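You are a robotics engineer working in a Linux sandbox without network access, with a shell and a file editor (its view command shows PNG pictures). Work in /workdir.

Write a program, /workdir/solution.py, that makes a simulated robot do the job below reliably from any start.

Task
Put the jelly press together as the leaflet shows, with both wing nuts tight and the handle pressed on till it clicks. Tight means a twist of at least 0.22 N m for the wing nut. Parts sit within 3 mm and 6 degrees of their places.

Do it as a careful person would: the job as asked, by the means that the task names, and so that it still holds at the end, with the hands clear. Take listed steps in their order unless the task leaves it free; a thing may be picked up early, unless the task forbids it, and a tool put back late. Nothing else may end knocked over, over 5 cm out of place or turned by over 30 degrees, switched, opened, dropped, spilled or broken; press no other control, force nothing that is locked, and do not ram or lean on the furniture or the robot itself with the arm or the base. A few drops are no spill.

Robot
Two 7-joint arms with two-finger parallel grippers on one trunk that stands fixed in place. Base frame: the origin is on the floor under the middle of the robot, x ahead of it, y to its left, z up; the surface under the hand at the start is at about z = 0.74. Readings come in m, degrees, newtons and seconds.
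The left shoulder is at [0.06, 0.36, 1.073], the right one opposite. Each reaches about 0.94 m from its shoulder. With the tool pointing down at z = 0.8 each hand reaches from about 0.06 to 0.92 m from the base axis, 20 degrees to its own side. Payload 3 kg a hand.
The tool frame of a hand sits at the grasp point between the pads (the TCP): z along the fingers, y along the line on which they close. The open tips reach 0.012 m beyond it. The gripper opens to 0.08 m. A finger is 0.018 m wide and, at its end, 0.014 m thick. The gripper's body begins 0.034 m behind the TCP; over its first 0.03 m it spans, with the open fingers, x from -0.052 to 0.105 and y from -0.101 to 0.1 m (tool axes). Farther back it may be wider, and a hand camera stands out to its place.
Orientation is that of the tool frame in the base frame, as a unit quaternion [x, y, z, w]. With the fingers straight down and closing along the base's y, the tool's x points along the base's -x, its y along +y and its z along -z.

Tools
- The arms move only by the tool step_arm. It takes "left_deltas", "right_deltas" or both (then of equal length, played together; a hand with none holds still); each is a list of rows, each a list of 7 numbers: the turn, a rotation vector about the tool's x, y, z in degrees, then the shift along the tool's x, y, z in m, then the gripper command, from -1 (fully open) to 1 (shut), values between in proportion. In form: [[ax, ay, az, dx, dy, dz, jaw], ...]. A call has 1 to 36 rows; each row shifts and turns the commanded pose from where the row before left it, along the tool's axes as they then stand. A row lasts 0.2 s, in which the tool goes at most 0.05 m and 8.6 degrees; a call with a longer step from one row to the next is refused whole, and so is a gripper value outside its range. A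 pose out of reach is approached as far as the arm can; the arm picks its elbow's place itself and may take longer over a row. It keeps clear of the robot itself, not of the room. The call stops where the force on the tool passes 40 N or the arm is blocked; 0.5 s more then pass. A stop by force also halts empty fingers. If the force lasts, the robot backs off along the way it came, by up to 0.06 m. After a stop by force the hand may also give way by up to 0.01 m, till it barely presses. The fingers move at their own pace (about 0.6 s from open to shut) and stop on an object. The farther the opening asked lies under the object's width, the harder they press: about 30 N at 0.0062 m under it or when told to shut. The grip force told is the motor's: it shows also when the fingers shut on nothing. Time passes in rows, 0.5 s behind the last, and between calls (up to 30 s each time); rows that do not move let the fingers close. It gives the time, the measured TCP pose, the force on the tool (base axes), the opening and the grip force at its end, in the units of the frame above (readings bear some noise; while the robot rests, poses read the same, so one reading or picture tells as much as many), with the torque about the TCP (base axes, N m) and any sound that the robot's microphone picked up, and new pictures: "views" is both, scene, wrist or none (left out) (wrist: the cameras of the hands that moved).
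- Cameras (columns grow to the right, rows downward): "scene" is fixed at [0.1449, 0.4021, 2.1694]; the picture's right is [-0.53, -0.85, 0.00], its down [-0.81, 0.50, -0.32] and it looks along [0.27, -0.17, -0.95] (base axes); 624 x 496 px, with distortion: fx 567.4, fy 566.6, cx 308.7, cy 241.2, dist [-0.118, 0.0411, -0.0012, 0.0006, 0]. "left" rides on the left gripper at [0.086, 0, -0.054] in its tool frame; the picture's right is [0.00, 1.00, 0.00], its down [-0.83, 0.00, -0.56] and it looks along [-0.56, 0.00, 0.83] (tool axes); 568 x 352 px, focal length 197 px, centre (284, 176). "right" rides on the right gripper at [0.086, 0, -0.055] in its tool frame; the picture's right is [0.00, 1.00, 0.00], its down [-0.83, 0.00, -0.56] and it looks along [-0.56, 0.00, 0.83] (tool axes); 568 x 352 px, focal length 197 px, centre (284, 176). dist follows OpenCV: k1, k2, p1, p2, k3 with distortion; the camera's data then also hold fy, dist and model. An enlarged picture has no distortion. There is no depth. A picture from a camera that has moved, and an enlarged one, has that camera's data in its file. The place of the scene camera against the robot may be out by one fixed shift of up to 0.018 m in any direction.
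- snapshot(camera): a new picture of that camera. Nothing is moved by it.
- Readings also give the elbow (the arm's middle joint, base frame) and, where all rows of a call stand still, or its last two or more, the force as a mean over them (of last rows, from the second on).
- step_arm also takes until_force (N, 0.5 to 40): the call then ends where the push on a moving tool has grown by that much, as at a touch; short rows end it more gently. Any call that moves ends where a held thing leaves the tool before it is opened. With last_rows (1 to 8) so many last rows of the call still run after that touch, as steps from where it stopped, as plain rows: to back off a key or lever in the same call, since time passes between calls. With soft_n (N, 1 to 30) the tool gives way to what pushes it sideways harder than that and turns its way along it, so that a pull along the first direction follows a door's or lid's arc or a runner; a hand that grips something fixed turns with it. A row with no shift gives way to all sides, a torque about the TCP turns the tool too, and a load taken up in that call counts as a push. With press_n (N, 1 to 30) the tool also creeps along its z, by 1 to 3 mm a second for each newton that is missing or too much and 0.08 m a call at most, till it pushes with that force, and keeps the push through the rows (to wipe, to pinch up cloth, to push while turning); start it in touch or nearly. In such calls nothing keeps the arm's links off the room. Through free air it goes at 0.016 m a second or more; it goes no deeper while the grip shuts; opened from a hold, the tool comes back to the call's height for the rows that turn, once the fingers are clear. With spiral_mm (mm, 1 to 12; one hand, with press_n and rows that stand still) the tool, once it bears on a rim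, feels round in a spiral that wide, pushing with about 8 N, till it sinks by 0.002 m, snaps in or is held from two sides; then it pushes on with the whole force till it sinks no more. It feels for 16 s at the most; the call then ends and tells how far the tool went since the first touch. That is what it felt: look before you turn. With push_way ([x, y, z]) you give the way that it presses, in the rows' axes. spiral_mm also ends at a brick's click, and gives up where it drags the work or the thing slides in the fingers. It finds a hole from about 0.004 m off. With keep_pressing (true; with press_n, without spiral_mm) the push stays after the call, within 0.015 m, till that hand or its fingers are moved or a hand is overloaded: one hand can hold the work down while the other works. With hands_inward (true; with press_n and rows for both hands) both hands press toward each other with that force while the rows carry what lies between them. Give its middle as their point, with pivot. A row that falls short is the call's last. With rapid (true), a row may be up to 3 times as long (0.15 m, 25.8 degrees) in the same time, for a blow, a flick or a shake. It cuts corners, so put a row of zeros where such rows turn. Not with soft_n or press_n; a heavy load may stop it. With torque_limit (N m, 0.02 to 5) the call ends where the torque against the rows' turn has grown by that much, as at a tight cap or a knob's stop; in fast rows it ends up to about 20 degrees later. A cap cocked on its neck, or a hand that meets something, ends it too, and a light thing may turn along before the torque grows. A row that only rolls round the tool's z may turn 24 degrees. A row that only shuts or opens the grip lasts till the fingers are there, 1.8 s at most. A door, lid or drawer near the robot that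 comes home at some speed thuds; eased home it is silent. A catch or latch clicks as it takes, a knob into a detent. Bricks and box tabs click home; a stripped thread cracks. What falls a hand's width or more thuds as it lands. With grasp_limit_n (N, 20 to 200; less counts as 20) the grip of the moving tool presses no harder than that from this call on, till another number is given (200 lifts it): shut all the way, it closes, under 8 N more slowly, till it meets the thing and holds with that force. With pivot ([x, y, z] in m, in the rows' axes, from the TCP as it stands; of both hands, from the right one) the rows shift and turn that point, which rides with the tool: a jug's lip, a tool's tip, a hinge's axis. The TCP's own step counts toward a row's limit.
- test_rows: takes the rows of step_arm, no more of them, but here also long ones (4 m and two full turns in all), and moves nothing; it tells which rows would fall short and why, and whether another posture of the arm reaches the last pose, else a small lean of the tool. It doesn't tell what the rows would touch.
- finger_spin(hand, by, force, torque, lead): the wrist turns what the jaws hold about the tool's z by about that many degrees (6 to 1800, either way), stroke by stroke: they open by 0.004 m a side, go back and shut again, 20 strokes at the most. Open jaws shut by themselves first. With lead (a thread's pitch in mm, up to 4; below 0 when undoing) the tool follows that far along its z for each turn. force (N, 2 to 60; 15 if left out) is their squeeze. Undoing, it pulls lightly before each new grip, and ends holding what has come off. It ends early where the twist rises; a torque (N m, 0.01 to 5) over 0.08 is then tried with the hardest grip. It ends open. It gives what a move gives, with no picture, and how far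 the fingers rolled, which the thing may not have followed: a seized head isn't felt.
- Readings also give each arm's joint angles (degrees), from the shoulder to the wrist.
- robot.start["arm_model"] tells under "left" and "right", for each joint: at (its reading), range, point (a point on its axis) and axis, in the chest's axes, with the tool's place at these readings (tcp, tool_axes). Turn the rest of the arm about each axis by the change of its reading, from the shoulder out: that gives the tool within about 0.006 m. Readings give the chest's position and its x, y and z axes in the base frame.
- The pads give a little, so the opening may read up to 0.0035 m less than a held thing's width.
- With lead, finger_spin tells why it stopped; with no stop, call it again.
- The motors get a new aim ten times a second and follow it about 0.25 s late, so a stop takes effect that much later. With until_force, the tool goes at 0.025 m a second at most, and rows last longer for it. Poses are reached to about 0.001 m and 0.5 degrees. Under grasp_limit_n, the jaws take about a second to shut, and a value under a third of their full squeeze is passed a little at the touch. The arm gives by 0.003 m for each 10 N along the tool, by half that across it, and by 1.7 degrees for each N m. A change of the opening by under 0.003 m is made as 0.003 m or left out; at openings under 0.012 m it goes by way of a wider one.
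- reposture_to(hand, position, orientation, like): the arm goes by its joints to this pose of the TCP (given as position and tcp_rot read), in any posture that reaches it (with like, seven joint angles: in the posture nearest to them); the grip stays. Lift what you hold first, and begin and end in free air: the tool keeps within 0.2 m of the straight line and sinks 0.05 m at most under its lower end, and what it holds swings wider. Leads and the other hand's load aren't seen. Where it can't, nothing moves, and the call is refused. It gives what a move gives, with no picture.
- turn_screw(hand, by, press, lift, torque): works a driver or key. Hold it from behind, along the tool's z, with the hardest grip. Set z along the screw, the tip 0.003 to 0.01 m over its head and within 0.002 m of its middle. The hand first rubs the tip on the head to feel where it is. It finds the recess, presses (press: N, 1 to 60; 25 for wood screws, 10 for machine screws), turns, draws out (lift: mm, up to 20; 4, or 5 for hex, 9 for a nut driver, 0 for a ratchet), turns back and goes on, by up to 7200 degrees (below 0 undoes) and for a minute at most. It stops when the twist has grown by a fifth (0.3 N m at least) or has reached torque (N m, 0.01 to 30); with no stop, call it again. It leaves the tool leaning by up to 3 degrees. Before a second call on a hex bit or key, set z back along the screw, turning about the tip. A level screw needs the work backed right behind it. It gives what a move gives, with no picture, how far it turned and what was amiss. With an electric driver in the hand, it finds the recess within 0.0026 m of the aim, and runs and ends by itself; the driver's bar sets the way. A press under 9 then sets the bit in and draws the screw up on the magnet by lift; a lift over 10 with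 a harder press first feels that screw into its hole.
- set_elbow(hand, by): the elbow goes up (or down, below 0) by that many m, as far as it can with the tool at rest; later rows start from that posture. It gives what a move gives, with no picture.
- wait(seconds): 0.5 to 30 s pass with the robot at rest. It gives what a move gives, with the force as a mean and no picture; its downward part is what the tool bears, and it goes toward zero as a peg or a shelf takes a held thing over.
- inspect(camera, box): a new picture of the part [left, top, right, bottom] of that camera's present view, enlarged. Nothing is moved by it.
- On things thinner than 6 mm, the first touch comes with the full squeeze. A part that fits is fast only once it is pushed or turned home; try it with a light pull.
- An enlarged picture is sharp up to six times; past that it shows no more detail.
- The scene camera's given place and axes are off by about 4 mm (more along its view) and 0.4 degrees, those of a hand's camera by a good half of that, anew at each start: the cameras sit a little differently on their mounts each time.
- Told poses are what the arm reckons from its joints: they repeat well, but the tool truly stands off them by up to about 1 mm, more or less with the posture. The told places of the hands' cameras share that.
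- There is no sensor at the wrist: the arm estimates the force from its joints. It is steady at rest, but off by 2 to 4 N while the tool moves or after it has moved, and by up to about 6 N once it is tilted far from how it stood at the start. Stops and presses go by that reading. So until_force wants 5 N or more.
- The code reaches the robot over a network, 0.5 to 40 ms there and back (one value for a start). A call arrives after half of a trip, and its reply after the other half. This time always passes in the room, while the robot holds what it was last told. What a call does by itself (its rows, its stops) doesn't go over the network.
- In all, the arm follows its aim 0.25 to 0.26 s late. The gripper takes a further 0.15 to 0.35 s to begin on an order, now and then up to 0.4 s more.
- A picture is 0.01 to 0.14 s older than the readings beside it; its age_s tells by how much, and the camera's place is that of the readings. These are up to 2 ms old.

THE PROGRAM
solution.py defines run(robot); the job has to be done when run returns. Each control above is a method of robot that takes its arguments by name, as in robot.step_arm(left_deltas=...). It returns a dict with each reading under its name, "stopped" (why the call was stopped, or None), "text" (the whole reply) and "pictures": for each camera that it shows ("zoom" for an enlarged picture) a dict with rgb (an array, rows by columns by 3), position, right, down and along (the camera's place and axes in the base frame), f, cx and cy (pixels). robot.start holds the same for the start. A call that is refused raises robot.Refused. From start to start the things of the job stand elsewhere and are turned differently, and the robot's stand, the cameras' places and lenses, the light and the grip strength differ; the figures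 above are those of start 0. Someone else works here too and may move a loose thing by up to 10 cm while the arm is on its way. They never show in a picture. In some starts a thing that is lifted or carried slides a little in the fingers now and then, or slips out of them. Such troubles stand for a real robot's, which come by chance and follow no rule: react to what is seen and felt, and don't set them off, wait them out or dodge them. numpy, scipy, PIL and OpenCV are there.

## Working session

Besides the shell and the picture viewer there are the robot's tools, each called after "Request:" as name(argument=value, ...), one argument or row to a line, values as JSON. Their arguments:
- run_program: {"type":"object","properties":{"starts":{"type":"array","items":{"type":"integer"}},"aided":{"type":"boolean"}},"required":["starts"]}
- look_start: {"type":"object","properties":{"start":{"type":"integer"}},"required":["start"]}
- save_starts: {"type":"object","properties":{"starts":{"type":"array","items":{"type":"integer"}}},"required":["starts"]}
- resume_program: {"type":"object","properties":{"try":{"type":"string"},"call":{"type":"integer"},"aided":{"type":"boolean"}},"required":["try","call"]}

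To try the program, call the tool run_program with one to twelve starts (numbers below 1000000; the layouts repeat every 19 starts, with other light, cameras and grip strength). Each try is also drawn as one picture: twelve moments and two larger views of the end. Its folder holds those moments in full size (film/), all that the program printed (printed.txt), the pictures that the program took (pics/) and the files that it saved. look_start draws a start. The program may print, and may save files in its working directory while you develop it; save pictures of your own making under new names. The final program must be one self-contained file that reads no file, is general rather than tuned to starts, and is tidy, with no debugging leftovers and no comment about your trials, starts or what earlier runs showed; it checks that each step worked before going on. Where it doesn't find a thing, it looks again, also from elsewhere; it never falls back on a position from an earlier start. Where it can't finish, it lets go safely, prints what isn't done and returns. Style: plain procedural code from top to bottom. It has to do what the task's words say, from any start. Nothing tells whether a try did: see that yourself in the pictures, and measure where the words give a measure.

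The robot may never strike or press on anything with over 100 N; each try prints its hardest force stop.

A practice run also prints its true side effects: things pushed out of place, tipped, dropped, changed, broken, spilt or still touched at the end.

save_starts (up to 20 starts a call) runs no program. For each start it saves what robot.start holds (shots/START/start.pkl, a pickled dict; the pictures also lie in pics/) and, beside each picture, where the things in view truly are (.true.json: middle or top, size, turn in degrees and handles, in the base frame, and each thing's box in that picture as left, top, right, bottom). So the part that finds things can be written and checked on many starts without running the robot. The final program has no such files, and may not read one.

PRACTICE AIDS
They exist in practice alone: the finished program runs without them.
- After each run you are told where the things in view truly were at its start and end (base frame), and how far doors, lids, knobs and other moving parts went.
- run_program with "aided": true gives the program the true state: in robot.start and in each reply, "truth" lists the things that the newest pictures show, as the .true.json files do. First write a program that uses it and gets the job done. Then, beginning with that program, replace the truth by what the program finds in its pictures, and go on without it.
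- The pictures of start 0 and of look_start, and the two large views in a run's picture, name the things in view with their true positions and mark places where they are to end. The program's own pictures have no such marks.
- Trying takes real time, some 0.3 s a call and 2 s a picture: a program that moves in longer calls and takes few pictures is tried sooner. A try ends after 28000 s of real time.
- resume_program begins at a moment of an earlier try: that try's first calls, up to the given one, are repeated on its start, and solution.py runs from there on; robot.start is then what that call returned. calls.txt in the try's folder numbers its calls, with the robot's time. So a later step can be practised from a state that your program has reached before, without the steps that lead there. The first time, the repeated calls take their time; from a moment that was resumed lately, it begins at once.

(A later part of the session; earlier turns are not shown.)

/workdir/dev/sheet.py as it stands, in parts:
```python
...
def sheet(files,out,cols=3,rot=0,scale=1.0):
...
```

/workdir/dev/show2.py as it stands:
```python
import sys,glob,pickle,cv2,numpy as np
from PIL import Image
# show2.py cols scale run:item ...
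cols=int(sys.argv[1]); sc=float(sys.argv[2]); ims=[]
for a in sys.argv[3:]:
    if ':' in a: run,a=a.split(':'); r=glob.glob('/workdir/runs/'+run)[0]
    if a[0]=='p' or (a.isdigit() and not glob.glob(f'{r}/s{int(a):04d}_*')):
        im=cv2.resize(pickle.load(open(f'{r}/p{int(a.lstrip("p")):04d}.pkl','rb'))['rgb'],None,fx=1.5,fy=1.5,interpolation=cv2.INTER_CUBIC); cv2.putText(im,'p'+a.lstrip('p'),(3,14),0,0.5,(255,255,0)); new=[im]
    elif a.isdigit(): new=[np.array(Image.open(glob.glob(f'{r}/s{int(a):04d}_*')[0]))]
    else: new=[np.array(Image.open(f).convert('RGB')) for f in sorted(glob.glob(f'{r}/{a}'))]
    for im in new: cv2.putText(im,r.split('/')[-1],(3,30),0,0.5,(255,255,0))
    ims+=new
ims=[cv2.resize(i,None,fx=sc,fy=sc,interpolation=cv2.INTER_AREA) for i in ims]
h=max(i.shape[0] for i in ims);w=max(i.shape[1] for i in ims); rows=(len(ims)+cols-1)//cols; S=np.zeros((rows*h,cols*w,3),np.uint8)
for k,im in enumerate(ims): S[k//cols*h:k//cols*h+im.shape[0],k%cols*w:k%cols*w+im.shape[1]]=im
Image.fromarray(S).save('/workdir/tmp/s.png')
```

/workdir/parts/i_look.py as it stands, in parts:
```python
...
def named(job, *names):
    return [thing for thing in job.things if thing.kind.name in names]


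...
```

View /workdir/tmp/s.png

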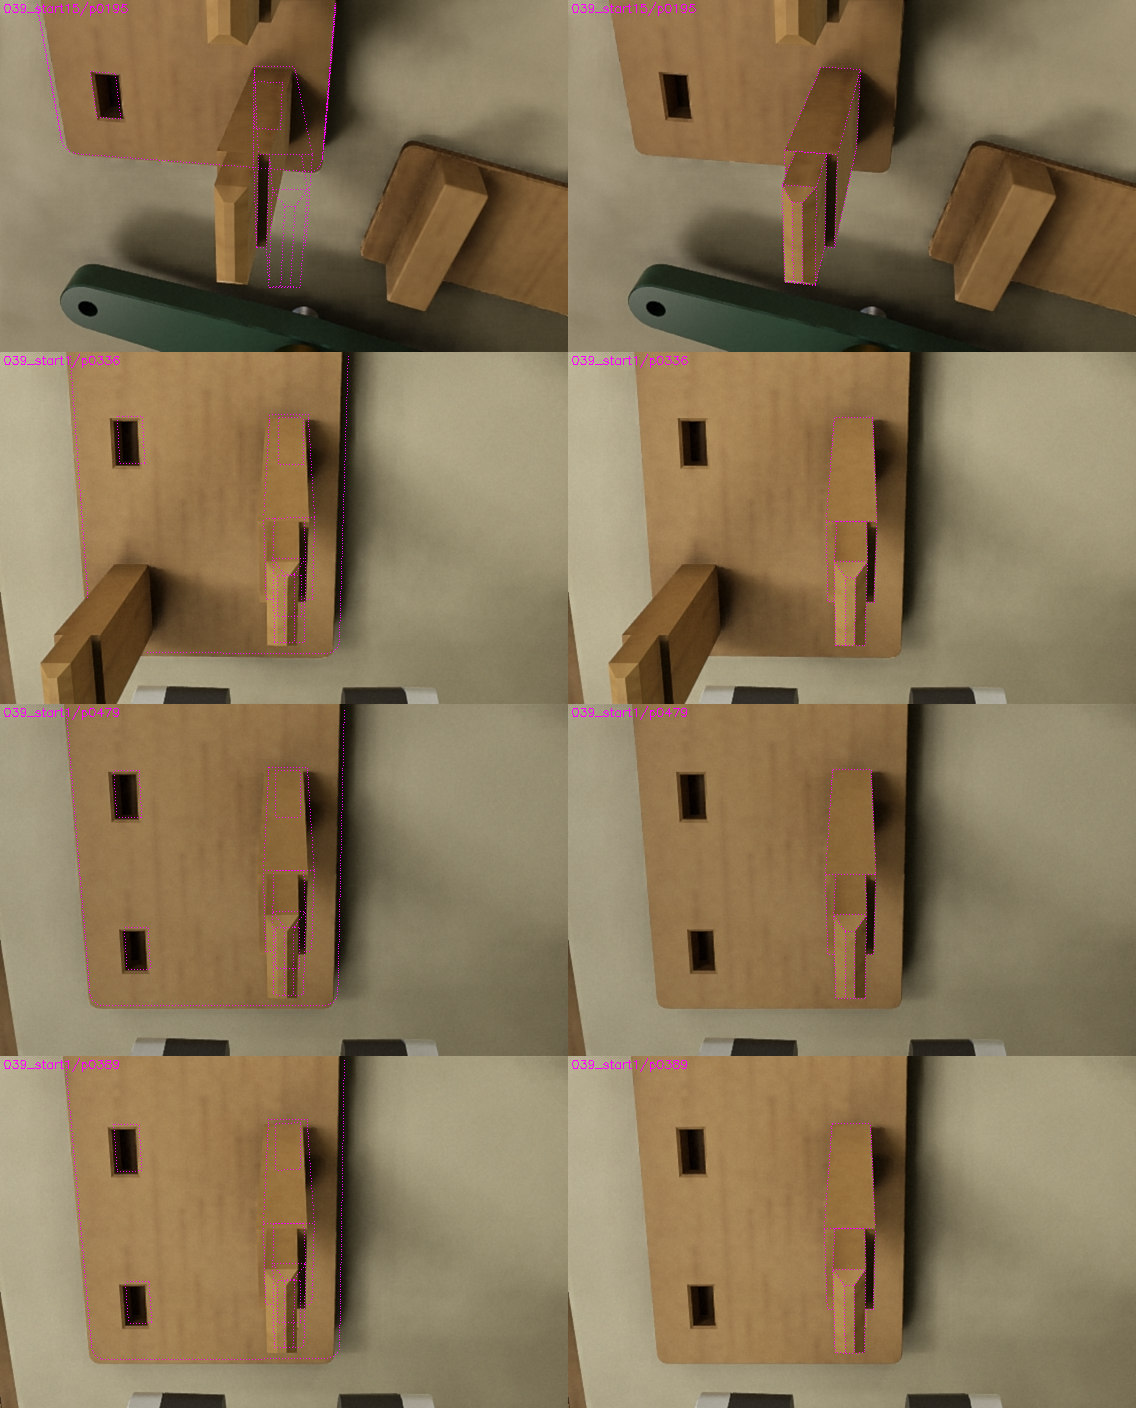

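```bash
cd /workdir; for s in 3 11 5 14 15 17; do echo "=== $s"; awk '/DROP nut/{f=1} /PLAN handle/{f=0} f' runs/039_start$s/log.txt | grep -E "DROP|TRUTH|hunt|SETBACK|PLAN|FAILED|gripped|again|wide|between|look_at|STOP" | cut -c1-150 | sed "s/{'name': 'wing nut', //; s/'foot_top_z.*//" | head -42; done
```

```text
=== 3
 652 DROP nut late [0.5717 0.4211 0.8788 h149 t177]
 657 TRUTH 'centre': [0.517, 0.234, 0.751], 'yaw': 92.0, 'tilt': 180, 
 657 TRUTH 'centre': [0.795, -0.061, 0.749], 'yaw': -95.0, 'tilt': 90, 
 657 SETBACK the nut slipped out of the fingers
 680 hunt nut 13.72 0.85 [0.5192 0.2304 0.7349 h88 t14] 676 678 680
 680 PLAN nut 20.86 right 18.07 5.07 False [0.5190 0.2340 0.7570 h-91 t180]
 687 look_at nut 0.82 0.46 (8.1 1.0 1.9 -0.7 -2.3 2.5)
 687   again 0.99 0.51 (5.9 1.7 7.7 2.3 -12.8 2.5)
 688   wide 1.42 0.82 [0.5175 0.2391 0.7401 h91 t0]
 691   between 0.40 (0.4 0.3 1.5 0.4 -1.2 1.0)
 691 SETBACK the nut isn't between the fingers
 716 hunt nut 13.05 0.78 [0.5196 0.2311 0.7410 h91 t7] 712 714 716
 716 PLAN nut 1.35 right 41.60 0.00 True [0.5181 0.2326 0.7589 h-179 t173]
 723 look_at nut 0.78 0.43 (1.9 -2.3 1.3 3.6 -5.9 37.0)
 723   again 1.07 0.41 (1.7 -10.3 7.3 -9.4 120.8 128.0)
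 724   wide 1.34 0.81 [0.5268 0.2331 0.7489 h-93 t90]
 724 PLAN nut 18.30 right 41.60 2.39 False [0.5118 0.2336 0.7562 h177 t155]
 729 look_at nut 0.97 0.41 (-2.4 0.1 -6.0 7.7 9.3 -24.1)
 729   again 1.14 0.46 (2.0 6.3 -1.9 32.2 -8.7 -5.8)
 730   wide 1.49 0.74 [0.5311 0.2336 0.7490 h-88 t92]
 730 PLAN nut 14.38 right 41.60 1.39 False [0.5158 0.2331 0.7565 h-178 t153]
 735 look_at nut 0.88 0.39 (1.2 -0.9 0.9 -0.4 -5.9 6.3)
 735   again 1.14 0.46 (-1.0 6.1 2.4 27.3 8.0 -11.0)
 736   wide 1.51 0.78 [0.5312 0.2334 0.7489 h-90 t93]
 739   between 0.11 (-1.1 0.4 0.2 -0.2 -0.2 0.5)
 739 SETBACK the nut isn't between the fingers
 765 hunt nut 13.22 0.84 [0.5190 0.2308 0.7348 h89 t14] 761 763 765
 765 PLAN nut 20.98 left 18.66 5.32 False [0.5179 0.2336 0.7565 h-121 t160]
 769 look_at nut 0.80 0.47 (1.8 1.3 0.5 2.0 -0.5 -0.1)
 769   again 1.02 0.54 (4.7 0.4 9.6 2.0 -14.7 -5.5)
 770   wide 1.34 0.90 [0.5195 0.2383 0.7400 h101 t2]
 770 PLAN nut 1.52 right 41.60 0.00 True [0.5193 0.2379 0.7582 h11 t178]
 778 look_at nut 0.69 0.39 (-5.1 6.9 2.0 0.3 3.7 -39.5)
 778   again 0.90 0.41 (-1.9 13.7 14.7 123.8 -11.2 -8.0)
 779   wide 1.25 0.79 [0.5075 0.2309 0.7490 h103 t89]
 779 PLAN nut 17.58 left 41.60 2.39 False [0.5220 0.2342 0.7564 h13 t156]
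 787 look_at nut 0.87 0.46 (-1.0 -0.7 -5.3 7.0 9.3 -12.9)
 787   again 1.14 0.47 (-0.6 6.3 -1.8 23.8 6.5 3.1)
 788   wide 1.44 0.77 [0.5020 0.2336 0.7489 h90 t90]
 788 PLAN nut 13.54 left 41.60 1.39 False [0.5170 0.2335 0.7567 h0 t155]
 793 look_at nut 0.88 0.45 (2.5 1.4 2.5 3.0 -10.4 2.3)
 793   again 1.08 0.42 (0.2 6.5 0.9 33.7 2.8 -4.2)
=== 11
 858 DROP nut early [0.6489 -0.3922 0.8181 h-98 t156]
 863 TRUTH 'centre': [0.459, 0.483, 0.749], 'yaw': -27.0, 'tilt': 90, 
 863 TRUTH 'centre': [0.677, -0.356, 0.749], 'yaw': -32.0, 'tilt': 124, 
 863 SETBACK the nut slipped out of the fingers
 886 hunt nut 15.46 0.95 [0.6746 -0.3650 0.7540 h148 t124] 882 884 886
 886 PLAN nut 17.80 left 41.60 2.00 False [0.4551 0.4791 0.7568 h64 t137]
 893 look_at nut 1.73 0.90 (1.9 0.2 -0.9 -4.5 0.2 -3.5)
 896   between 0.83 (-0.1 -0.3 -0.6 2.1 0.5 0.6)
 897 gripped nut 41.60 41.40 (-0.3 -0.4 -0.3 -0.2 -0.3 -0.2)
 908 PLAN nut 2.39 left 41.60 0.00 True [0.4880 0.3840 0.7580 h180 t180]
 913 look_at nut 1.77 0.92 (0.3 -2.3 -0.7 -0.8 0.0 1.7)
 916   between 0.88 (-0.1 -0.6 0.0 0.1 -0.0 -0.3)
 917 gripped nut 41.60 40.90 (0.3 -0.2 0.7 0.2 -0.0 0.0)
 920 DROP nut late [0.5296 0.3564 0.9247 h168 t179]
 924 TRUTH 'centre': [0.534, 0.353, 0.751], 'yaw': -102.0, 'tilt': 0, 
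 924 TRUTH 'centre': [0.677, -0.356, 0.749], 'yaw': -32.0, 'tilt': 124, 
 924 SETBACK the nut slipped out of the fingers
 947 hunt nut 15.35 0.95 [0.5341 0.3533 0.7398 h79 t0] 943 945 947
 955 hunt nut 15.71 0.93 [0.6746 -0.3650 0.7540 h148 t124] 951 953 955
 955 PLAN nut 3.88 left 41.60 0.00 True [0.5341 0.3533 0.7580 h-11 t180]
 961 look_at nut 1.62 0.84 (0.3 -0.6 -0.2 -1.0 0.3 -0.5)
 964   between 0.78 (-0.2 -0.1 0.1 -0.8 -0.3 0.5)
 965 gripped nut 41.60 41.20 (-0.3 0.3 0.5 0.2 0.1 -0.0)
 989 PLAN nut 25.74 right 41.60 2.39 False [0.6812 -0.3544 0.7565 h-122 t155]
 996 look_at nut 1.77 0.90 (2.8 -0.5 1.2 0.1 0.5 -0.4)
 999   between 0.85 (0.1 -0.3 0.3 -0.4 -0.0 0.2)
1000 gripped nut 41.60 41.40 (0.1 -0.4 0.1 -0.0 -0.1 -0.1)
1010 PLAN nut 13.81 right 41.60 1.39 False [0.7375 -0.0870 0.7567 h-60 t155]
1015 look_at nut 1.72 0.87 (-2.7 -1.8 -3.3 -0.8 0.0 15.5)
1015 PLAN nut 19.81 right 41.60 2.39 False [0.7343 -0.0861 0.7564 h-61 t156]
1020 look_at nut 1.73 0.88 (-0.3 -0.4 -1.0 -0.2 -0.1 0.2)
1023   between 0.82 (-0.0 0.4 -1.0 0.6 -0.3 0.4)
1024 gripped nut 41.60 40.30 (0.4 -0.1 -0.7 -0.1 -0.1 -0.0)
1026   STOP stopped in row 6 (right hand): the held thing left the tool; the commanded pose is now the measured one
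1026 SETBACK the right hand didn't get through
1027 SETBACK the nut slipped out of the fingers
1052 hunt nut 11.72 0.69 [0.7751 0.0067 0.7348 h43 t6] 1048 1050 1052
1052 PLAN nut 1.69 left 41.60 0.00 True [0.7733 0.0062 0.7588 h133 t174]
1056 look_at nut 0.71 0.41 (0.0 -7.6 -1.3 5.4 5.1 -31.8)
1056   again 0.95 0.32 (0.9 -10.3 14.4 -12.7 120.7 131.3)
1057   wide 1.27 0.71 [0.7799 -0.0001 0.7489 h-135 t89]
1057 PLAN nut 31.91 right 16.00 4.14 False [0.7727 0.0039 0.7562 h-135 t177]
=== 5
 790 DROP nut late [0.7395 0.0745 1.0266 h-125 t156]
 794 TRUTH 'centre': [0.836, 0.558, 0.749], 'yaw': 24.0, 'tilt': 90, 
 794 TRUTH 'centre': [0.802, -0.02, 0.749], 'yaw': 76.0, 'tilt': 90, 
 794 SETBACK the nut slipped out of the fingers
 816 hunt nut 16.64 0.96 [0.8137 -0.0221 0.7489 h-103 t90] 812 814 816
 816 PLAN nut 28.71 left 16.00 4.14 False [0.8368 0.5603 0.7564 h24 t166]
 823 look_at nut 1.77 0.91 (-0.3 -0.5 -2.2 -1.9 -0.1 1.9)
 826   between 0.82 (-0.0 -0.3 -0.0 -0.2 0.0 -0.1)
 827 gripped nut 16.00 18.20 (0.4 0.4 -0.8 -0.0 0.2 0.2)
 829 DROP nut early [0.8348 0.5620 0.8745 h24 t164]
 833 TRUTH 'centre': [0.891, 0.467, 0.749], 'yaw': -42.0, 'tilt': 90, 
 833 TRUTH 'centre': [0.802, -0.02, 0.749], 'yaw': 76.0, 'tilt': 90, 
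 833 SETBACK the nut slipped out of the fingers
 854 hunt nut 16.25 0.96 [0.8149 -0.0219 0.7468 h-106 t89] 850 852 854
 863 hunt nut 15.58 0.89 [0.9007 0.4745 0.7471 h-42 t90] 859 861 863
 863 PLAN nut 18.70 left 41.60 2.39 False [0.8906 0.4634 0.7562 h-132 t155]
 867 look_at nut 1.70 0.84 (-0.9 -0.5 -0.4 -0.7 -0.7 1.6)
 870   between 0.76 (0.1 -0.1 -1.4 1.5 0.2 -0.2)
 871 gripped nut 41.60 40.30 (-0.7 0.3 -0.3 -0.1 0.3 0.1)
 882 PLAN nut 0.75 left 41.60 0.00 True [0.6800 -0.0780 0.7580 h180 t180]
 888 look_at nut 1.76 0.92 (-2.5 -0.1 -0.9 -1.0 0.4 -0.4)
 891   between 0.85 (0.1 -0.5 -0.7 0.1 -0.4 -0.0)
 892 gripped nut 41.60 41.20 (0.7 0.1 0.6 0.1 -0.1 -0.0)
 917 PLAN nut 31.37 right 16.00 4.14 False [0.8070 -0.0212 0.7564 h-106 t153]
 924 look_at nut 1.72 0.90 (-1.0 1.1 2.8 -0.3 3.0 -4.3)
 924 PLAN nut 31.16 right 16.00 4.14 False [0.8043 -0.0207 0.7562 h77 t149]
 929 look_at nut 1.77 0.93 (2.9 0.4 -0.8 -0.2 -0.7 -0.4)
 932   between 0.87 (0.2 -0.3 -0.2 0.5 -0.2 0.0)
 933 gripped nut 16.00 17.50 (-0.3 0.0 -0.7 0.1 -0.1 -0.1)
 944 PLAN nut 13.47 right 41.60 1.39 False [0.5000 -0.4070 0.7567 h-90 t155]
 949 look_at nut 1.72 0.86 (1.2 -0.9 -0.4 -0.8 0.9 -16.3)
 949 PLAN nut 19.48 right 41.60 2.39 False [0.5013 -0.4066 0.7563 h-88 t156]
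 954 look_at nut 1.73 0.87 (-0.0 0.1 -0.1 0.1 -0.3 0.5)
 957   between 0.76 (-0.4 0.2 0.6 1.8 -0.4 0.3)
 958 gripped nut 41.60 40.50 (-0.9 0.5 -0.1 -0.2 0.1 0.3)
 965   STOP stopped in row 3 (right hand): the held thing left the tool; the commanded pose is now the measured one
 965 SETBACK the right hand didn't get through
 966 SETBACK the nut slipped out of the fingers
 989 hunt nut 16.22 0.89 [0.7525 -0.3263 0.7491 h-52 t102] 985 987 989
 989 PLAN nut 33.22 right 17.13 6.13 False [0.7447 -0.3330 0.7593 h132 t170]
 993 look_at nut 1.73 0.91 (-0.2 0.4 1.8 -10.5 0.1 -6.2)
 996   between 0.91 (-0.7 -1.1 0.0 -1.7 0.3 2.7)
=== 14
 631 DROP nut early [0.6265 -0.1888 0.8737 h123 t156]
 636 TRUTH 'centre': [0.593, 0.324, 0.749], 'yaw': -89.0, 'tilt': 90, 
 636 TRUTH 'centre': [0.629, -0.193, 0.749], 'yaw': -145.0, 'tilt': 90, 
 636 SETBACK the nut slipped out of the fingers
 657 hunt nut 17.31 0.98 [0.6354 -0.2027 0.7488 h-146 t89] 653 655 657
 657 PLAN nut 21.49 right 41.60 3.00 False [0.6268 -0.1904 0.7567 h-57 t141]
 662 look_at nut 1.59 0.90 (0.2 0.8 -1.3 0.1 0.9 4.3)
 665   between 0.86 (-0.2 -0.9 0.5 1.7 -0.2 -2.9)
 666 gripped nut 41.60 41.00 (-0.1 0.4 -0.9 0.0 -0.3 0.0)
 677 PLAN nut 1.14 left 41.60 0.00 True [0.5340 -0.1660 0.7580 h180 t180]
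 685 look_at nut 1.69 0.90 (0.1 -5.1 -0.5 -1.0 0.1 -1.3)
 688   between 0.84 (0.2 0.2 0.3 0.4 -0.1 0.2)
 689 gripped nut 41.60 41.00 (0.7 -0.8 0.2 -0.2 -0.0 0.1)
 713 PLAN nut 23.21 left 41.60 1.00 False [0.5874 0.3209 0.7539 h178 t179]
 717 look_at nut 1.75 0.91 (-5.0 -1.3 -1.4 -1.2 4.1 -1.6)
 720   between 0.77 (-0.1 0.5 0.5 -0.2 -0.4 1.1)
 721 gripped nut 41.60 41.00 (-0.1 -0.3 -0.4 0.0 0.0 -0.2)
 723 DROP nut early [0.5889 0.3243 0.8485 h-178 t179]
 728 TRUTH 'centre': [0.599, 0.242, 0.751], 'yaw': 118.0, 'tilt': 0, 
 728 TRUTH 'centre': [0.569, 0.038, 0.972], 'yaw': 74.0, 'tilt': 0, 
 728 SETBACK the nut slipped out of the fingers
 752 hunt nut 15.99 0.91 [0.5992 0.2409 0.7395 h118 t1] 748 750 752
 752 PLAN nut 1.56 left 41.60 0.00 True [0.5991 0.2412 0.7582 h-152 t179]
 756 look_at nut 1.68 0.88 (1.6 -1.0 -0.2 -1.3 -0.2 -0.9)
 759   between 0.82 (0.2 -0.3 0.2 0.2 0.3 -0.6)
 760 gripped nut 41.60 41.00 (-0.1 -0.4 0.4 0.0 -0.0 0.0)
=== 15
 990 DROP nut early [0.5440 0.2365 0.8712 h147 t156]
 995 TRUTH 'centre': [0.57, 0.207, 0.749], 'yaw': -134.0, 'tilt': 90, 
 995 TRUTH 'centre': [0.697, -0.352, 0.749], 'yaw': -174.0, 'tilt': 90, 
 995 SETBACK the nut slipped out of the fingers
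1020 hunt nut 16.78 0.97 [0.5613 0.2161 0.7487 h46 t91] 1016 1018 1020
1020 PLAN nut 23.90 right 41.60 3.00 False [0.6957 -0.3453 0.7564 h-85 t139]
1027 look_at nut 1.69 0.90 (-0.2 -0.1 -2.6 -3.2 1.8 1.6)
1030   between 0.80 (-0.3 -0.5 0.1 0.6 -0.1 -0.7)
1031 gripped nut 41.60 40.70 (-0.2 0.2 0.0 -0.1 -0.0 0.1)
1033 DROP nut early [0.6958 -0.3485 0.8141 h-84 t143]
1038 TRUTH 'centre': [0.57, 0.207, 0.749], 'yaw': -134.0, 'tilt': 90, 
1038 TRUTH 'centre': [0.59, -0.352, 0.749], 'yaw': -138.0, 'tilt': 90, 
1038 SETBACK the nut slipped out of the fingers
1063 hunt nut 16.52 0.99 [0.5615 0.2160 0.7486 h46 t91] 1059 1061 1063
1071 hunt nut 16.31 0.98 [0.5974 -0.3580 0.7468 h-138 t88] 1067 1069 1071
1071 PLAN nut 28.71 left 16.00 4.14 False [0.5688 0.2120 0.7562 h46 t178]
1078 look_at nut 1.79 0.94 (-0.1 -0.3 -0.2 -2.0 0.5 3.6)
1081   between 0.94 (-0.2 -0.6 -0.4 0.1 -0.2 -0.6)
1082 gripped nut 16.00 17.50 (-0.3 -0.4 -0.7 0.0 -0.1 -0.0)
1086   load again 0.66 (-4.1 0.0 3.6 1.9 5.7 -2.6)
1092 PLAN nut 13.22 left 41.60 1.39 False [0.5000 0.3450 0.7567 h90 t155]
1097 look_at nut 1.71 0.93 (1.2 4.2 10.1 32.5 11.7 -8.3)
1097 PLAN nut 28.68 left 41.60 2.39 False [0.4957 0.3536 0.7578 h106 t154]
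1103 look_at nut 1.64 0.94 (-0.2 -2.4 -0.3 1.4 1.5 12.6)
1106   between 0.91 (0.1 -2.8 0.4 -1.2 -1.0 -0.5)
1107 gripped nut 41.60 41.00 (0.4 -0.6 -1.3 -0.0 0.1 -0.0)
1117 PLAN nut 13.22 left 41.60 1.39 False [0.5000 0.3450 0.7567 h90 t155]
1123 look_at nut 1.70 0.90 (1.7 -1.0 -3.9 -0.7 -2.4 -15.8)
1123 PLAN nut 19.24 left 41.60 2.39 False [0.4991 0.3410 0.7564 h89 t156]
1128 look_at nut 1.70 0.88 (0.0 0.1 -0.2 0.1 -0.1 -0.0)
1132   between 0.85 (0.3 0.2 0.2 0.5 0.3 -0.3)
1133 gripped nut 41.60 40.40 (-0.1 0.2 -1.2 0.3 -0.1 -0.2)
1143 PLAN nut 1.12 right 41.60 0.00 True [0.4900 0.2260 0.7580 h-120 t180]
1151 look_at nut 1.72 0.93 (2.2 1.8 -0.6 -1.0 -0.4 0.8)
1154   between 0.89 (-0.3 -0.1 -0.4 0.5 0.4 -0.6)
1155 gripped nut 41.60 41.00 (0.0 0.5 0.0 -0.1 -0.2 0.2)
1179 PLAN nut 29.45 right 16.00 4.14 False [0.5941 -0.3506 0.7563 h-139 t176]
1183 look_at nut 1.76 0.91 (0.5 0.1 -1.1 1.1 0.6 -1.8)
1186   between 0.74 (-0.8 -0.8 -0.3 0.1 -0.3 -0.1)
1187 gripped nut 16.00 17.20 (0.0 -0.3 -0.7 -0.1 -0.2 -0.1)
1198 PLAN nut 13.35 left 41.60 1.39 False [0.4995 0.2370 0.7567 h60 t155]
1206 look_at nut 1.74 0.91 (4.6 -1.4 0.3 -0.7 -6.5 -16.4)
=== 17
1100 DROP nut early [0.3999 0.1649 0.8693 h11 t156]
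1105 TRUTH 'centre': [0.334, 0.096, 0.751], 'yaw': 161.0, 'tilt': 0, 
1105 TRUTH 'centre': [0.703, -0.069, 0.749], 'yaw': 108.0, 'tilt': 90, 
1105 SETBACK the nut slipped out of the fingers
1128 hunt nut 18.49 0.97 [0.3361 0.0947 0.7396 h-18 t0] 1124 1126 1128
1128 PLAN nut 3.41 right 41.60 0.00 True [0.3361 0.0947 0.7580 h-108 t180]
1135 look_at nut 1.75 0.92 (-2.3 1.5 -0.5 0.9 0.4 -0.4)
1138   between 0.86 (-0.0 -0.3 -0.3 0.2 0.4 -0.3)
1139 gripped nut 41.60 41.00 (-0.2 -0.2 0.4 -0.0 -0.0 0.1)
1163 PLAN nut 27.43 right 41.60 3.56 False [0.7009 -0.0677 0.7578 h-161 t163]
1167 look_at nut 1.73 0.90 (-1.8 -1.2 0.1 0.7 -0.1 -0.4)
1170   between 0.88 (-0.5 -0.3 0.3 -0.4 0.0 0.1)
1171 gripped nut 41.60 41.40 (-0.1 0.2 0.2 -0.0 -0.1 0.2)
1173 DROP nut early [0.7015 -0.0695 0.8062 h-162 t163]
1178 TRUTH 'centre': [0.549, 0.097, 0.972], 'yaw': 68.0, 'tilt': 0, 
1178 TRUTH 'centre': [0.703, -0.041, 0.749], 'yaw': 168.0, 'tilt': 124, 
1178 SETBACK the nut slipped out of the fingers
1200 hunt nut 15.97 0.97 [0.7001 -0.0484 0.7540 h167 t124] 1196 1198 1200
1200 SETBACK no hand can bring the nut to its place
1220 hunt nut 15.42 0.93 [0.6999 -0.0484 0.7538 h168 t124] 1216 1218 1220
1220 PLAN nut 39.32 left 18.82 7.91 False [0.6997 -0.0379 0.7627 h-166 t158]
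1227 look_at nut 1.79 0.96 (-2.7 -1.1 -0.4 0.0 0.3 -0.4)
1230   between 0.91 (0.1 -0.3 -0.1 -0.3 -0.3 -0.3)
1231 gripped nut 18.82 13.10 (0.4 -1.3 -0.7 -0.1 -0.3 0.3)
1236   load again 0.49 (5.9 1.6 4.3 -0.6 -12.3 0.2)
1236 PLAN nut 28.69 left 18.82 7.91 False [0.5005 0.3396 0.8865 h-179 t168]
1239   load again 0.50 (-0.8 0.0 1.9 -0.5 -1.2 0.5)
1245 PLAN nut 13.06 left 41.60 1.39 False [0.5075 0.3430 0.7567 h60 t155]
1250 look_at nut 1.71 0.90 (3.0 -0.9 1.2 -3.2 17.9 -15.7)
1250 PLAN nut 19.10 left 41.60 2.39 False [0.5013 0.3471 0.7564 h79 t156]
1255 look_at nut 1.54 0.86 (-0.1 -0.5 -0.1 -0.0 -0.8 0.5)
1259   between 0.80 (0.4 0.5 0.2 1.5 0.2 -0.4)
1260 gripped nut 41.60 40.20 (-0.5 0.1 -1.1 -0.0 -0.2 0.3)
1270 PLAN nut 0.97 right 41.60 0.00 True [0.3960 0.1740 0.7580 h-150 t180]
1278 look_at nut 1.73 0.91 (0.1 -1.2 -0.9 -0.8 -0.4 1.4)
1281   between 0.86 (-0.3 -0.5 -0.4 0.2 0.2 0.0)
1282 gripped nut 41.60 41.00 (0.3 0.3 0.1 -0.2 -0.0 -0.0)
```

```bash
cd /workdir; f(){ grep -E "DROP|TRUTH|hunt|SETBACK|PLAN|FAILED|gripped|again|wide|between|look_at|STOP" | cut -c1-150 | sed "s/'name': //; s/'foot_top_z.*//" | grep -v "0.856\]"; }; echo == 10; awk '/DROP ram/{f=1} f' runs/039_start10/log.txt | f | head -14;  echo == 18; awk '/DROP stave/{f=1} f' runs/039_start18/log.txt | f | grep -v -E "look_at|between|gripped|True" | head -24; echo == 11; awk '/DROP stave/{f=1} f' runs/039_start11/log.txt | f | grep -v -E "look_at|between|gripped|True" | head -24; echo == 2;  awk '/DROP stave/{f=1} f' runs/039_start2/log.txt | f | grep -v -E "look_at|between|gripped|True" | head -30; echo == 15; awk '$1>1205' runs/039_start15/log.txt | f | head -24
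```

```text
== 10
 527 DROP ram early [0.6268 0.5137 0.9583 h-167 t180]
 531 TRUTH {'press ram', 'centre': [0.655, 0.37, 0.766], 'yaw': 0.0, 'tilt': 108, 
 531 SETBACK the ram slipped out of the fingers
 554 hunt ram 22.54 0.90 [0.6455 0.4152 0.7799 h11 t110] 550 552 554
 554 SETBACK no hand can bring the ram to its place
 576 hunt ram 22.45 0.90 [0.6455 0.4150 0.7796 h9 t109] 572 574 576
 576 SETBACK no hand can bring the ram to its place
 598 hunt ram 22.08 0.89 [0.6453 0.4154 0.7799 h11 t110] 594 596 598
 598 SETBACK no hand can bring the ram to its place
 620 hunt ram 23.05 0.90 [0.6455 0.4151 0.7796 h10 t109] 616 618 620
 620 SETBACK no hand can bring the ram to its place
 642 hunt ram 23.00 0.90 [0.6455 0.4154 0.7796 h11 t110] 638 640 642
 642 SETBACK no hand can bring the ram to its place
 664 hunt ram 22.84 0.90 [0.6456 0.4152 0.7793 h10 t109] 660 662 664
== 18
 174 DROP stave early [0.5112 -0.3101 0.9111 h180 t165]
 178 TRUTH {'oak stave', 'centre': [0.454, -0.313, 0.755], 'yaw': 180.0, 'tilt': 106, 
 178 SETBACK the stave slipped out of the fingers
 201 hunt stave 18.00 0.90 [0.4899 -0.3129 0.7629 h1 t105] 197 199 201
 277   load again 0.75 (-1.1 -0.5 6.7 -0.5 2.2 -0.5)
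 277   load again 0.87 (1.5 -0.6 8.8 -0.5 -0.6 -0.0)
 278 DROP stave late [0.6646 -0.0040 1.0202 h132 t180]
 282 TRUTH {'oak stave', 'centre': [0.427, 0.063, 0.747], 'yaw': -3.0, 'tilt': 90, 
 282 TRUTH {'oak stave', 'centre': [0.454, -0.313, 0.755], 'yaw': 180.0, 'tilt': 106, 
 282 SETBACK the stave slipped out of the fingers
 303 hunt stave 18.56 0.92 [0.4896 -0.3129 0.7638 h-1 t106] 299 301 303
 312 hunt stave 23.04 0.95 [0.3951 0.0783 0.7461 h147 t90] 308 310 312
 346 DROP stave late [0.5985 -0.1033 1.0172 h-113 t166]
 350 TRUTH {'oak stave', 'centre': [0.427, 0.063, 0.747], 'yaw': -3.0, 'tilt': 90, 
 350 TRUTH {'oak stave', 'centre': [0.454, -0.313, 0.754], 'yaw': 180.0, 'tilt': 106, 
 350 TRUTH {'oak stave', 'centre': [0.627, -0.017, 0.827], 'yaw': 82.0, 'tilt': 90, 
 350 SETBACK the stave slipped out of the fingers
 373 hunt stave 18.58 0.92 [0.4895 -0.3129 0.7637 h-1 t106] 369 371 373
 382 hunt stave 23.02 0.96 [0.3949 0.0787 0.7465 h176 t90] 378 380 382
 391 hunt stave 6.57 0.34 [0.4057 -0.0533 0.7546 h-178 t90] 387 389 391
 397 hunt stave 20.47 0.94 [0.6290 -0.0543 0.8257 h30 t90] 393 395 397
 397 PLAN stave 19.65 left 29.00 3.14 False [0.4583 -0.3143 0.7676 h-177 t149]
 426   again 1.54 0.90 (-0.1 -1.2 1.6 0.1 0.2 -179.8)
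 426 SETBACK the stave isn't in the rack
== 11
 257 DROP stave early [0.5794 -0.0594 0.9910 h94 t180]
 261 SETBACK the stave slipped out of the fingers
 282 hunt stave 14.51 0.83 [0.5813 -0.0580 0.7581 h4 t0] 278 280 282
 339 DROP stave late [0.5230 0.0099 0.9605 h-96 t180]
 343 TRUTH {'oak stave', 'centre': [0.53, 0.017, 0.805], 'yaw': -9.0, 'tilt': 0, 
 343 SETBACK the stave slipped out of the fingers
 365 hunt stave 15.71 0.88 [0.5308 0.0170 0.7683 h-8 t1] 361 363 365
 399 DROP stave early [0.5731 0.0045 0.9227 h-86 t165]
 403 TRUTH {'oak stave', 'centre': [0.623, 0.038, 0.756], 'yaw': -176.0, 'tilt': 102, 
 403 SETBACK the stave slipped out of the fingers
 428 hunt stave 16.56 0.88 [0.6003 0.0111 0.7636 h-175 t102] 424 426 428
 428 SETBACK no hand can bring the stave to its place
 450 hunt stave 15.17 0.87 [0.6009 0.0106 0.7618 h-175 t101] 446 448 450
 450 SETBACK no hand can bring the stave to its place
 472 hunt stave 16.15 0.88 [0.6005 0.0103 0.7632 h-174 t102] 468 470 472
 472 SETBACK no hand can bring the stave to its place
 494 hunt stave 16.09 0.82 [0.6014 0.0100 0.7589 h-171 t99] 490 492 494
 494 SETBACK no hand can bring the stave to its place
 516 hunt stave 16.25 0.85 [0.6008 0.0100 0.7594 h-171 t99] 512 514 516
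 516 SETBACK no hand can bring the stave to its place
 538 hunt stave 14.62 0.81 [0.6004 0.0100 0.7610 h-179 t100] 534 536 538
 538 SETBACK no hand can bring the stave to its place
 560 hunt stave 15.26 0.84 [0.6003 0.0112 0.7639 h-175 t102] 556 558 560
 560 SETBACK no hand can bring the stave to its place
== 2
 144 DROP stave late [0.4519 -0.1467 0.9536 h-170 t150]
 148 TRUTH {'oak stave', 'centre': [0.559, -0.11, 0.752], 'yaw': 123.0, 'tilt': 101, 
 148 SETBACK the stave slipped out of the fingers
 168 hunt stave 21.60 0.99 [0.5402 -0.0795 0.7577 h119 t99] 164 166 168
 221 DROP stave late [0.4881 -0.0187 0.9715 h89 t180]
 225 TRUTH {'oak stave', 'centre': [0.496, -0.01, 0.788], 'yaw': -2.0, 'tilt': 0, 
 225 TRUTH {'oak stave', 'centre': [0.559, -0.11, 0.752], 'yaw': 123.0, 'tilt': 101, 
 225 SETBACK the stave slipped out of the fingers
 246 hunt stave 21.64 0.98 [0.5403 -0.0796 0.7574 h119 t99] 242 244 246
 255 hunt stave 19.81 0.96 [0.4942 -0.0103 0.7511 h-2 t0] 251 253 255
 339 PLAN stave 21.74 right 3.00 0.14 False [0.5799 -0.0595 0.7635 h172 t165]
 352 DROP hoop late [0.5823 -0.0570 0.8841 h172 t165]
 356 TRUTH {'basket hoop', 'centre': [0.573, -0.122, 0.753], 'yaw': -91.0, 'tilt': 6, 
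 356 SETBACK the hoop slipped out of the fingers
 378 hunt stave 20.31 0.94 [0.5426 -0.0865 0.7465 h93 t90] 374 376 378
 378 PLAN stave 21.56 right 3.00 0.00 False [0.6268 -0.1232 0.7625 h-91 t180]
 382   again 0.92 0.56 (-0.9 -1.2 4.4 0.5 0.2 -1.1)
 390   load again 0.80 (-1.7 0.8 4.3 4.9 -3.5 -0.1)
 390   load again 0.89 (-1.7 0.9 4.4 5.1 -3.6 -0.1)
 396 PLAN stave 14.71 right 29.00 2.56 False [0.5779 -0.1469 0.7577 h120 t150]
 436 SETBACK the stave doesn't go in
 445 PLAN stave 11.49 right 29.00 2.56 False [0.3304 -0.6201 1.1501 h135 t180]
 511 DROP ram early [0.3851 0.4484 0.9113 h-165 t165]
 515 TRUTH {'press ram', 'centre': [0.436, 0.498, 0.788], 'yaw': 89.0, 'tilt': 0, 
 515 SETBACK the ram slipped out of the fingers
 536 hunt ram 31.26 0.94 [0.4357 0.4969 0.7408 h1 t0] 532 534 536
 574 DROP beam early [0.7302 -0.2207 0.8894 h6 t165]
 578 TRUTH {'cross beam', 'centre': [0.73, -0.223, 0.781], 'yaw': 95.0, 'tilt': 0, 
 578 SETBACK the beam slipped out of the fingers
 599 hunt beam 39.54 0.93 [0.7305 -0.2232 0.7582 h95 t0] 595 597 599
== 15
1206 look_at nut 1.74 0.91 (4.6 -1.4 0.3 -0.7 -6.5 -16.4)
1206 PLAN nut 17.35 left 41.60 2.39 False [0.4973 0.2388 0.7566 h54 t157]
1211 look_at nut 1.75 0.92 (0.1 0.0 -0.4 0.2 0.2 -0.2)
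1214   between 0.85 (0.4 0.4 -0.4 0.4 -0.2 0.2)
1215 gripped nut 41.60 40.40 (-0.5 -0.9 -0.0 -0.1 0.3 0.0)
1225 PLAN nut 1.17 right 41.60 0.00 True [0.4920 0.2240 0.7580 h-120 t180]
1233 look_at nut 1.73 0.93 (1.1 0.8 -0.9 -0.8 -0.2 0.4)
1236   between 0.87 (-0.1 -0.0 -0.2 0.2 0.5 -0.6)
1237 gripped nut 41.60 41.00 (-0.2 0.0 0.2 0.0 -0.3 -0.1)
1239   STOP stopped in row 5 (right hand): the held thing left the tool; the commanded pose is now the measured one
1239 SETBACK the right hand didn't get through
1240 SETBACK the nut slipped out of the fingers
1265 hunt nut 16.97 0.96 [0.5118 0.1792 0.7488 h131 t90] 1261 1263 1265
1265 PLAN nut 17.77 left 41.60 2.00 False [0.5232 0.1890 0.7569 h-139 t140]
1269 look_at nut 1.70 0.95 (-2.6 -0.6 0.8 -2.1 -0.7 -16.9)
1269 PLAN nut 21.11 left 41.60 3.56 False [0.5254 0.1871 0.7567 h-139 t132]
1274 look_at nut 1.77 0.97 (0.1 -0.4 -0.2 1.5 0.0 0.5)
1277   between 0.94 (0.5 -0.4 -0.1 0.2 0.1 0.2)
1278 gripped nut 41.60 40.70 (-0.1 0.0 -0.3 -0.1 0.3 0.5)
1281   STOP stopped (left hand): the held thing left the tool; the commanded pose is now the measured one
1281 SETBACK the left arm was stopped on its way
1282 SETBACK the nut slipped out of the fingers
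1305 hunt nut 3.11 0.74 [0.5591 0.1087 0.7402 h-22 t83] 1301 1303 1305
1327 hunt nut 3.99 0.98 [0.6368 0.0595 0.7474 h1 t2] 1323 1325 1327
```

```bash
cd /workdir; python dev/show2.py 3 0.62 039_start10:552 039_start11:426 039_start18:395 039_start15:1303 1325 039_start3:678 p687; cd dev; cat > t45.py <<'E'
from lib import *
ims=[]
for r,c,n in (('039_start10',554,'ram'),('039_start11',428,'stave'),('039_start17',1200,'nut'),('039_start17',475,'stave')):
    job=at_call(r,c); ims.append(topview(job,r))
    for t in named(job,n):
        if t.host is None and t.found: why(job,t)
sheet(ims,2,'/workdir/tmp/s2.png')
E
python t45.py
```

```text
ram [0.6455 0.4152 0.7799 h11 t110]
   w24 lean 20 cam101 z0.3 f-5 b32 l111 r000
   w24 lean 80 cam109 z1.0 f-4 b-36 l110 r000
stave [0.6003 0.0111 0.7636 h-175 t102]
nut [0.3858 0.1679 0.7490 h99 t90]
   w42 lean 90 cam118 z1.0 f-4 b-87 l110 r000
   w42 lean 90 cam-62 z-1.0 f-4 b-102 l110 r000
   w16 lean 45 cam99 z-0.7 f2 b-30 l111 r101
   w16 lean 30 cam99 z-0.5 f2 b-0 l111 r101
   w16 lean 15 cam99 z-0.3 f2 b30 l111 r001
   w16 lean 1 cam99 z-0.0 f2 b48 l011 r001
   w16 lean 15 cam99 z0.3 f2 b43 l111 r101
   w16 lean 30 cam99 z0.5 f2 b32 l111 r111
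   w16 lean 45 cam100 z0.7 f2 b14 l111 r111
   w42 lean 50 cam-170 z-0.8 f1 b-40 l001 r001
   w42 lean 40 cam-170 z-0.6 f1 b-20 l001 r011
   w42 lean 25 cam-170 z-0.4 f1 b10 l011 r111
   w42 lean 1 cam-171 z-0.0 f2 b47 l011 r111
   w42 lean 25 cam-171 z0.4 f1 b37 l111 r111
   w42 lean 40 cam-171 z0.6 f1 b19 l111 r111
   w42 lean 50 cam-171 z0.8 f1 b6 l110 r110
   w42 lean 84 cam-166 z-1.0 f6 b-88 l000 r000
   w42 lean 74 cam-169 z-1.0 f5 b-77 l001 r001
   w42 lean 59 cam-170 z-0.9 f3 b-55 l001 r001
   w42 lean 34 cam-170 z-0.6 f0 b-10 l011 r011
   w42 lean 9 cam-171 z-0.2 f4 b44 l011 r111
   w42 lean 6 cam-171 z0.1 f5 b49 l111 r111
   w42 lean 16 cam-171 z0.3 f3 b43 l111 r111
   w16 lean 45 cam-80 z-0.7 f2 b-36 l111 r111
   w16 lean 30 cam-81 z-0.5 f2 b2 l101 r111
   w16 lean 15 cam-81 z-0.3 f2 b32 l001 r111
   w16 lean 1 cam-81 z0.0 f2 b48 l001 r111
   w16 lean 15 cam-81 z0.3 f2 b43 l111 r111
   w16 lean 30 cam-81 z0.5 f2 b31 l111 r111
   w16 lean 45 cam-81 z0.7 f2 b12 l111 r111
   w42 lean 50 cam9 z-0.8 f1 b-39 l110 r110
   w42 lean 40 cam9 z-0.6 f1 b-20 l111 r111
   w42 lean 25 cam9 z-0.4 f1 b11 l111 r111
   w42 lean 1 cam9 z0.0 f2 b47 l011 r111
   w42 lean 25 cam10 z0.4 f1 b37 l111 r111
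   w42 lean 40 cam10 z0.6 f1 b19 l111 r111
   w42 lean 50 cam10 z0.8 f1 b6 l111 r111
   w42 lean 16 cam9 z-0.3 f3 b31 l111 r111
   w42 lean 6 cam9 z-0.1 f5 b49 l111 r111
   w42 lean 9 cam9 z0.2 f4 b47 l011 r111
   w42 lean 34 cam10 z0.6 f0 b25 l111 r111
   w42 lean 59 cam10 z0.9 f3 b-4 l101 r111
   w42 lean 74 cam11 z1.0 f5 b-20 l101 r111
   w42 lean 84 cam14 z1.0 f6 b-30 l100 r110
nut [0.6922 -0.0705 0.7489 h109 t91]
   w16 lean 44 cam109 z-0.7 f2 b-125 l110 r000
   w16 lean 29 cam109 z-0.5 f2 b-105 l110 r000
   w16 lean 14 cam109 z-0.2 f2 b-20 l110 r110
   w16 lean 1 cam109 z0.0 f2 b-3 l110 r110
   w16 lean 16 cam109 z0.3 f2 b-14 l000 r111
   w16 lean 31 cam108 z0.5 f2 b-28 l000 r111
   w16 lean 46 cam108 z0.7 f2 b-50 l000 r111
   w42 lean 49 cam-162 z-0.8 f1 b-183 l010 r001
   w42 lean 39 cam-162 z-0.6 f1 b-111 l110 r000
   w42 lean 24 cam-162 z-0.4 f1 b-71 l110 r010
   w42 lean 1 cam-161 z0.0 f1 b46 l110 r110
   w42 lean 26 cam-161 z0.4 f1 b17 l000 r000
   w42 lean 41 cam-161 z0.7 f1 b-56 l000 r000
   w42 lean 51 cam-160 z0.8 f1 b-117 l000 r000
   w42 lean 83 cam-168 z-1.0 f6 b-238 l000 r001
   w42 lean 73 cam-164 z-1.0 f5 b-211 l000 r001
   w42 lean 58 cam-163 z-0.9 f3 b-206 l000 r001
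   w42 lean 33 cam-162 z-0.6 f-0 b-105 l110 r000
   w42 lean 8 cam-161 z-0.1 f4 b-13 l110 r110
   w42 lean 7 cam-161 z0.1 f4 b48 l110 r111
   w42 lean 17 cam-161 z0.3 f3 b42 l000 r111
   w16 lean 46 cam-72 z-0.7 f2 b-50 l000 r111
   w16 lean 31 cam-72 z-0.5 f2 b-28 l000 r111
   w16 lean 16 cam-71 z-0.3 f2 b-14 l000 r111
   w16 lean 1 cam-71 z-0.0 f2 b-3 l000 r110
   w16 lean 14 cam-71 z0.2 f2 b-20 l000 r110
   w16 lean 29 cam-71 z0.5 f2 b-105 l000 r110
   w16 lean 44 cam-71 z0.7 f2 b-125 l000 r110
   w42 lean 51 cam20 z-0.8 f1 b-133 l000 r000
   w42 lean 41 cam19 z-0.7 f1 b-112 l000 r000
   w42 lean 26 cam19 z-0.4 f1 b-77 l000 r000
   w42 lean 1 cam19 z-0.0 f1 b-16 l110 r110
   w42 lean 24 cam18 z0.4 f1 b-71 l110 r010
   w42 lean 39 cam18 z0.6 f1 b-111 l110 r000
   w42 lean 49 cam18 z0.8 f1 b-141 l110 r001
   w42 lean 17 cam19 z-0.3 f3 b-46 l000 r111
   w42 lean 7 cam19 z-0.1 f4 b-18 l110 r111
   w42 lean 8 cam19 z0.1 f4 b-13 l110 r110
   w42 lean 33 cam18 z0.6 f-0 b-105 l110 r000
   w42 lean 58 cam17 z0.9 f3 b-171 l110 r001
   w42 lean 73 cam16 z1.0 f5 b-211 l110 r000
   w42 lean 83 cam12 z1.0 f6 b-238 l110 r000
stave [0.3914 -0.1658 0.7468 h167 t90]
```

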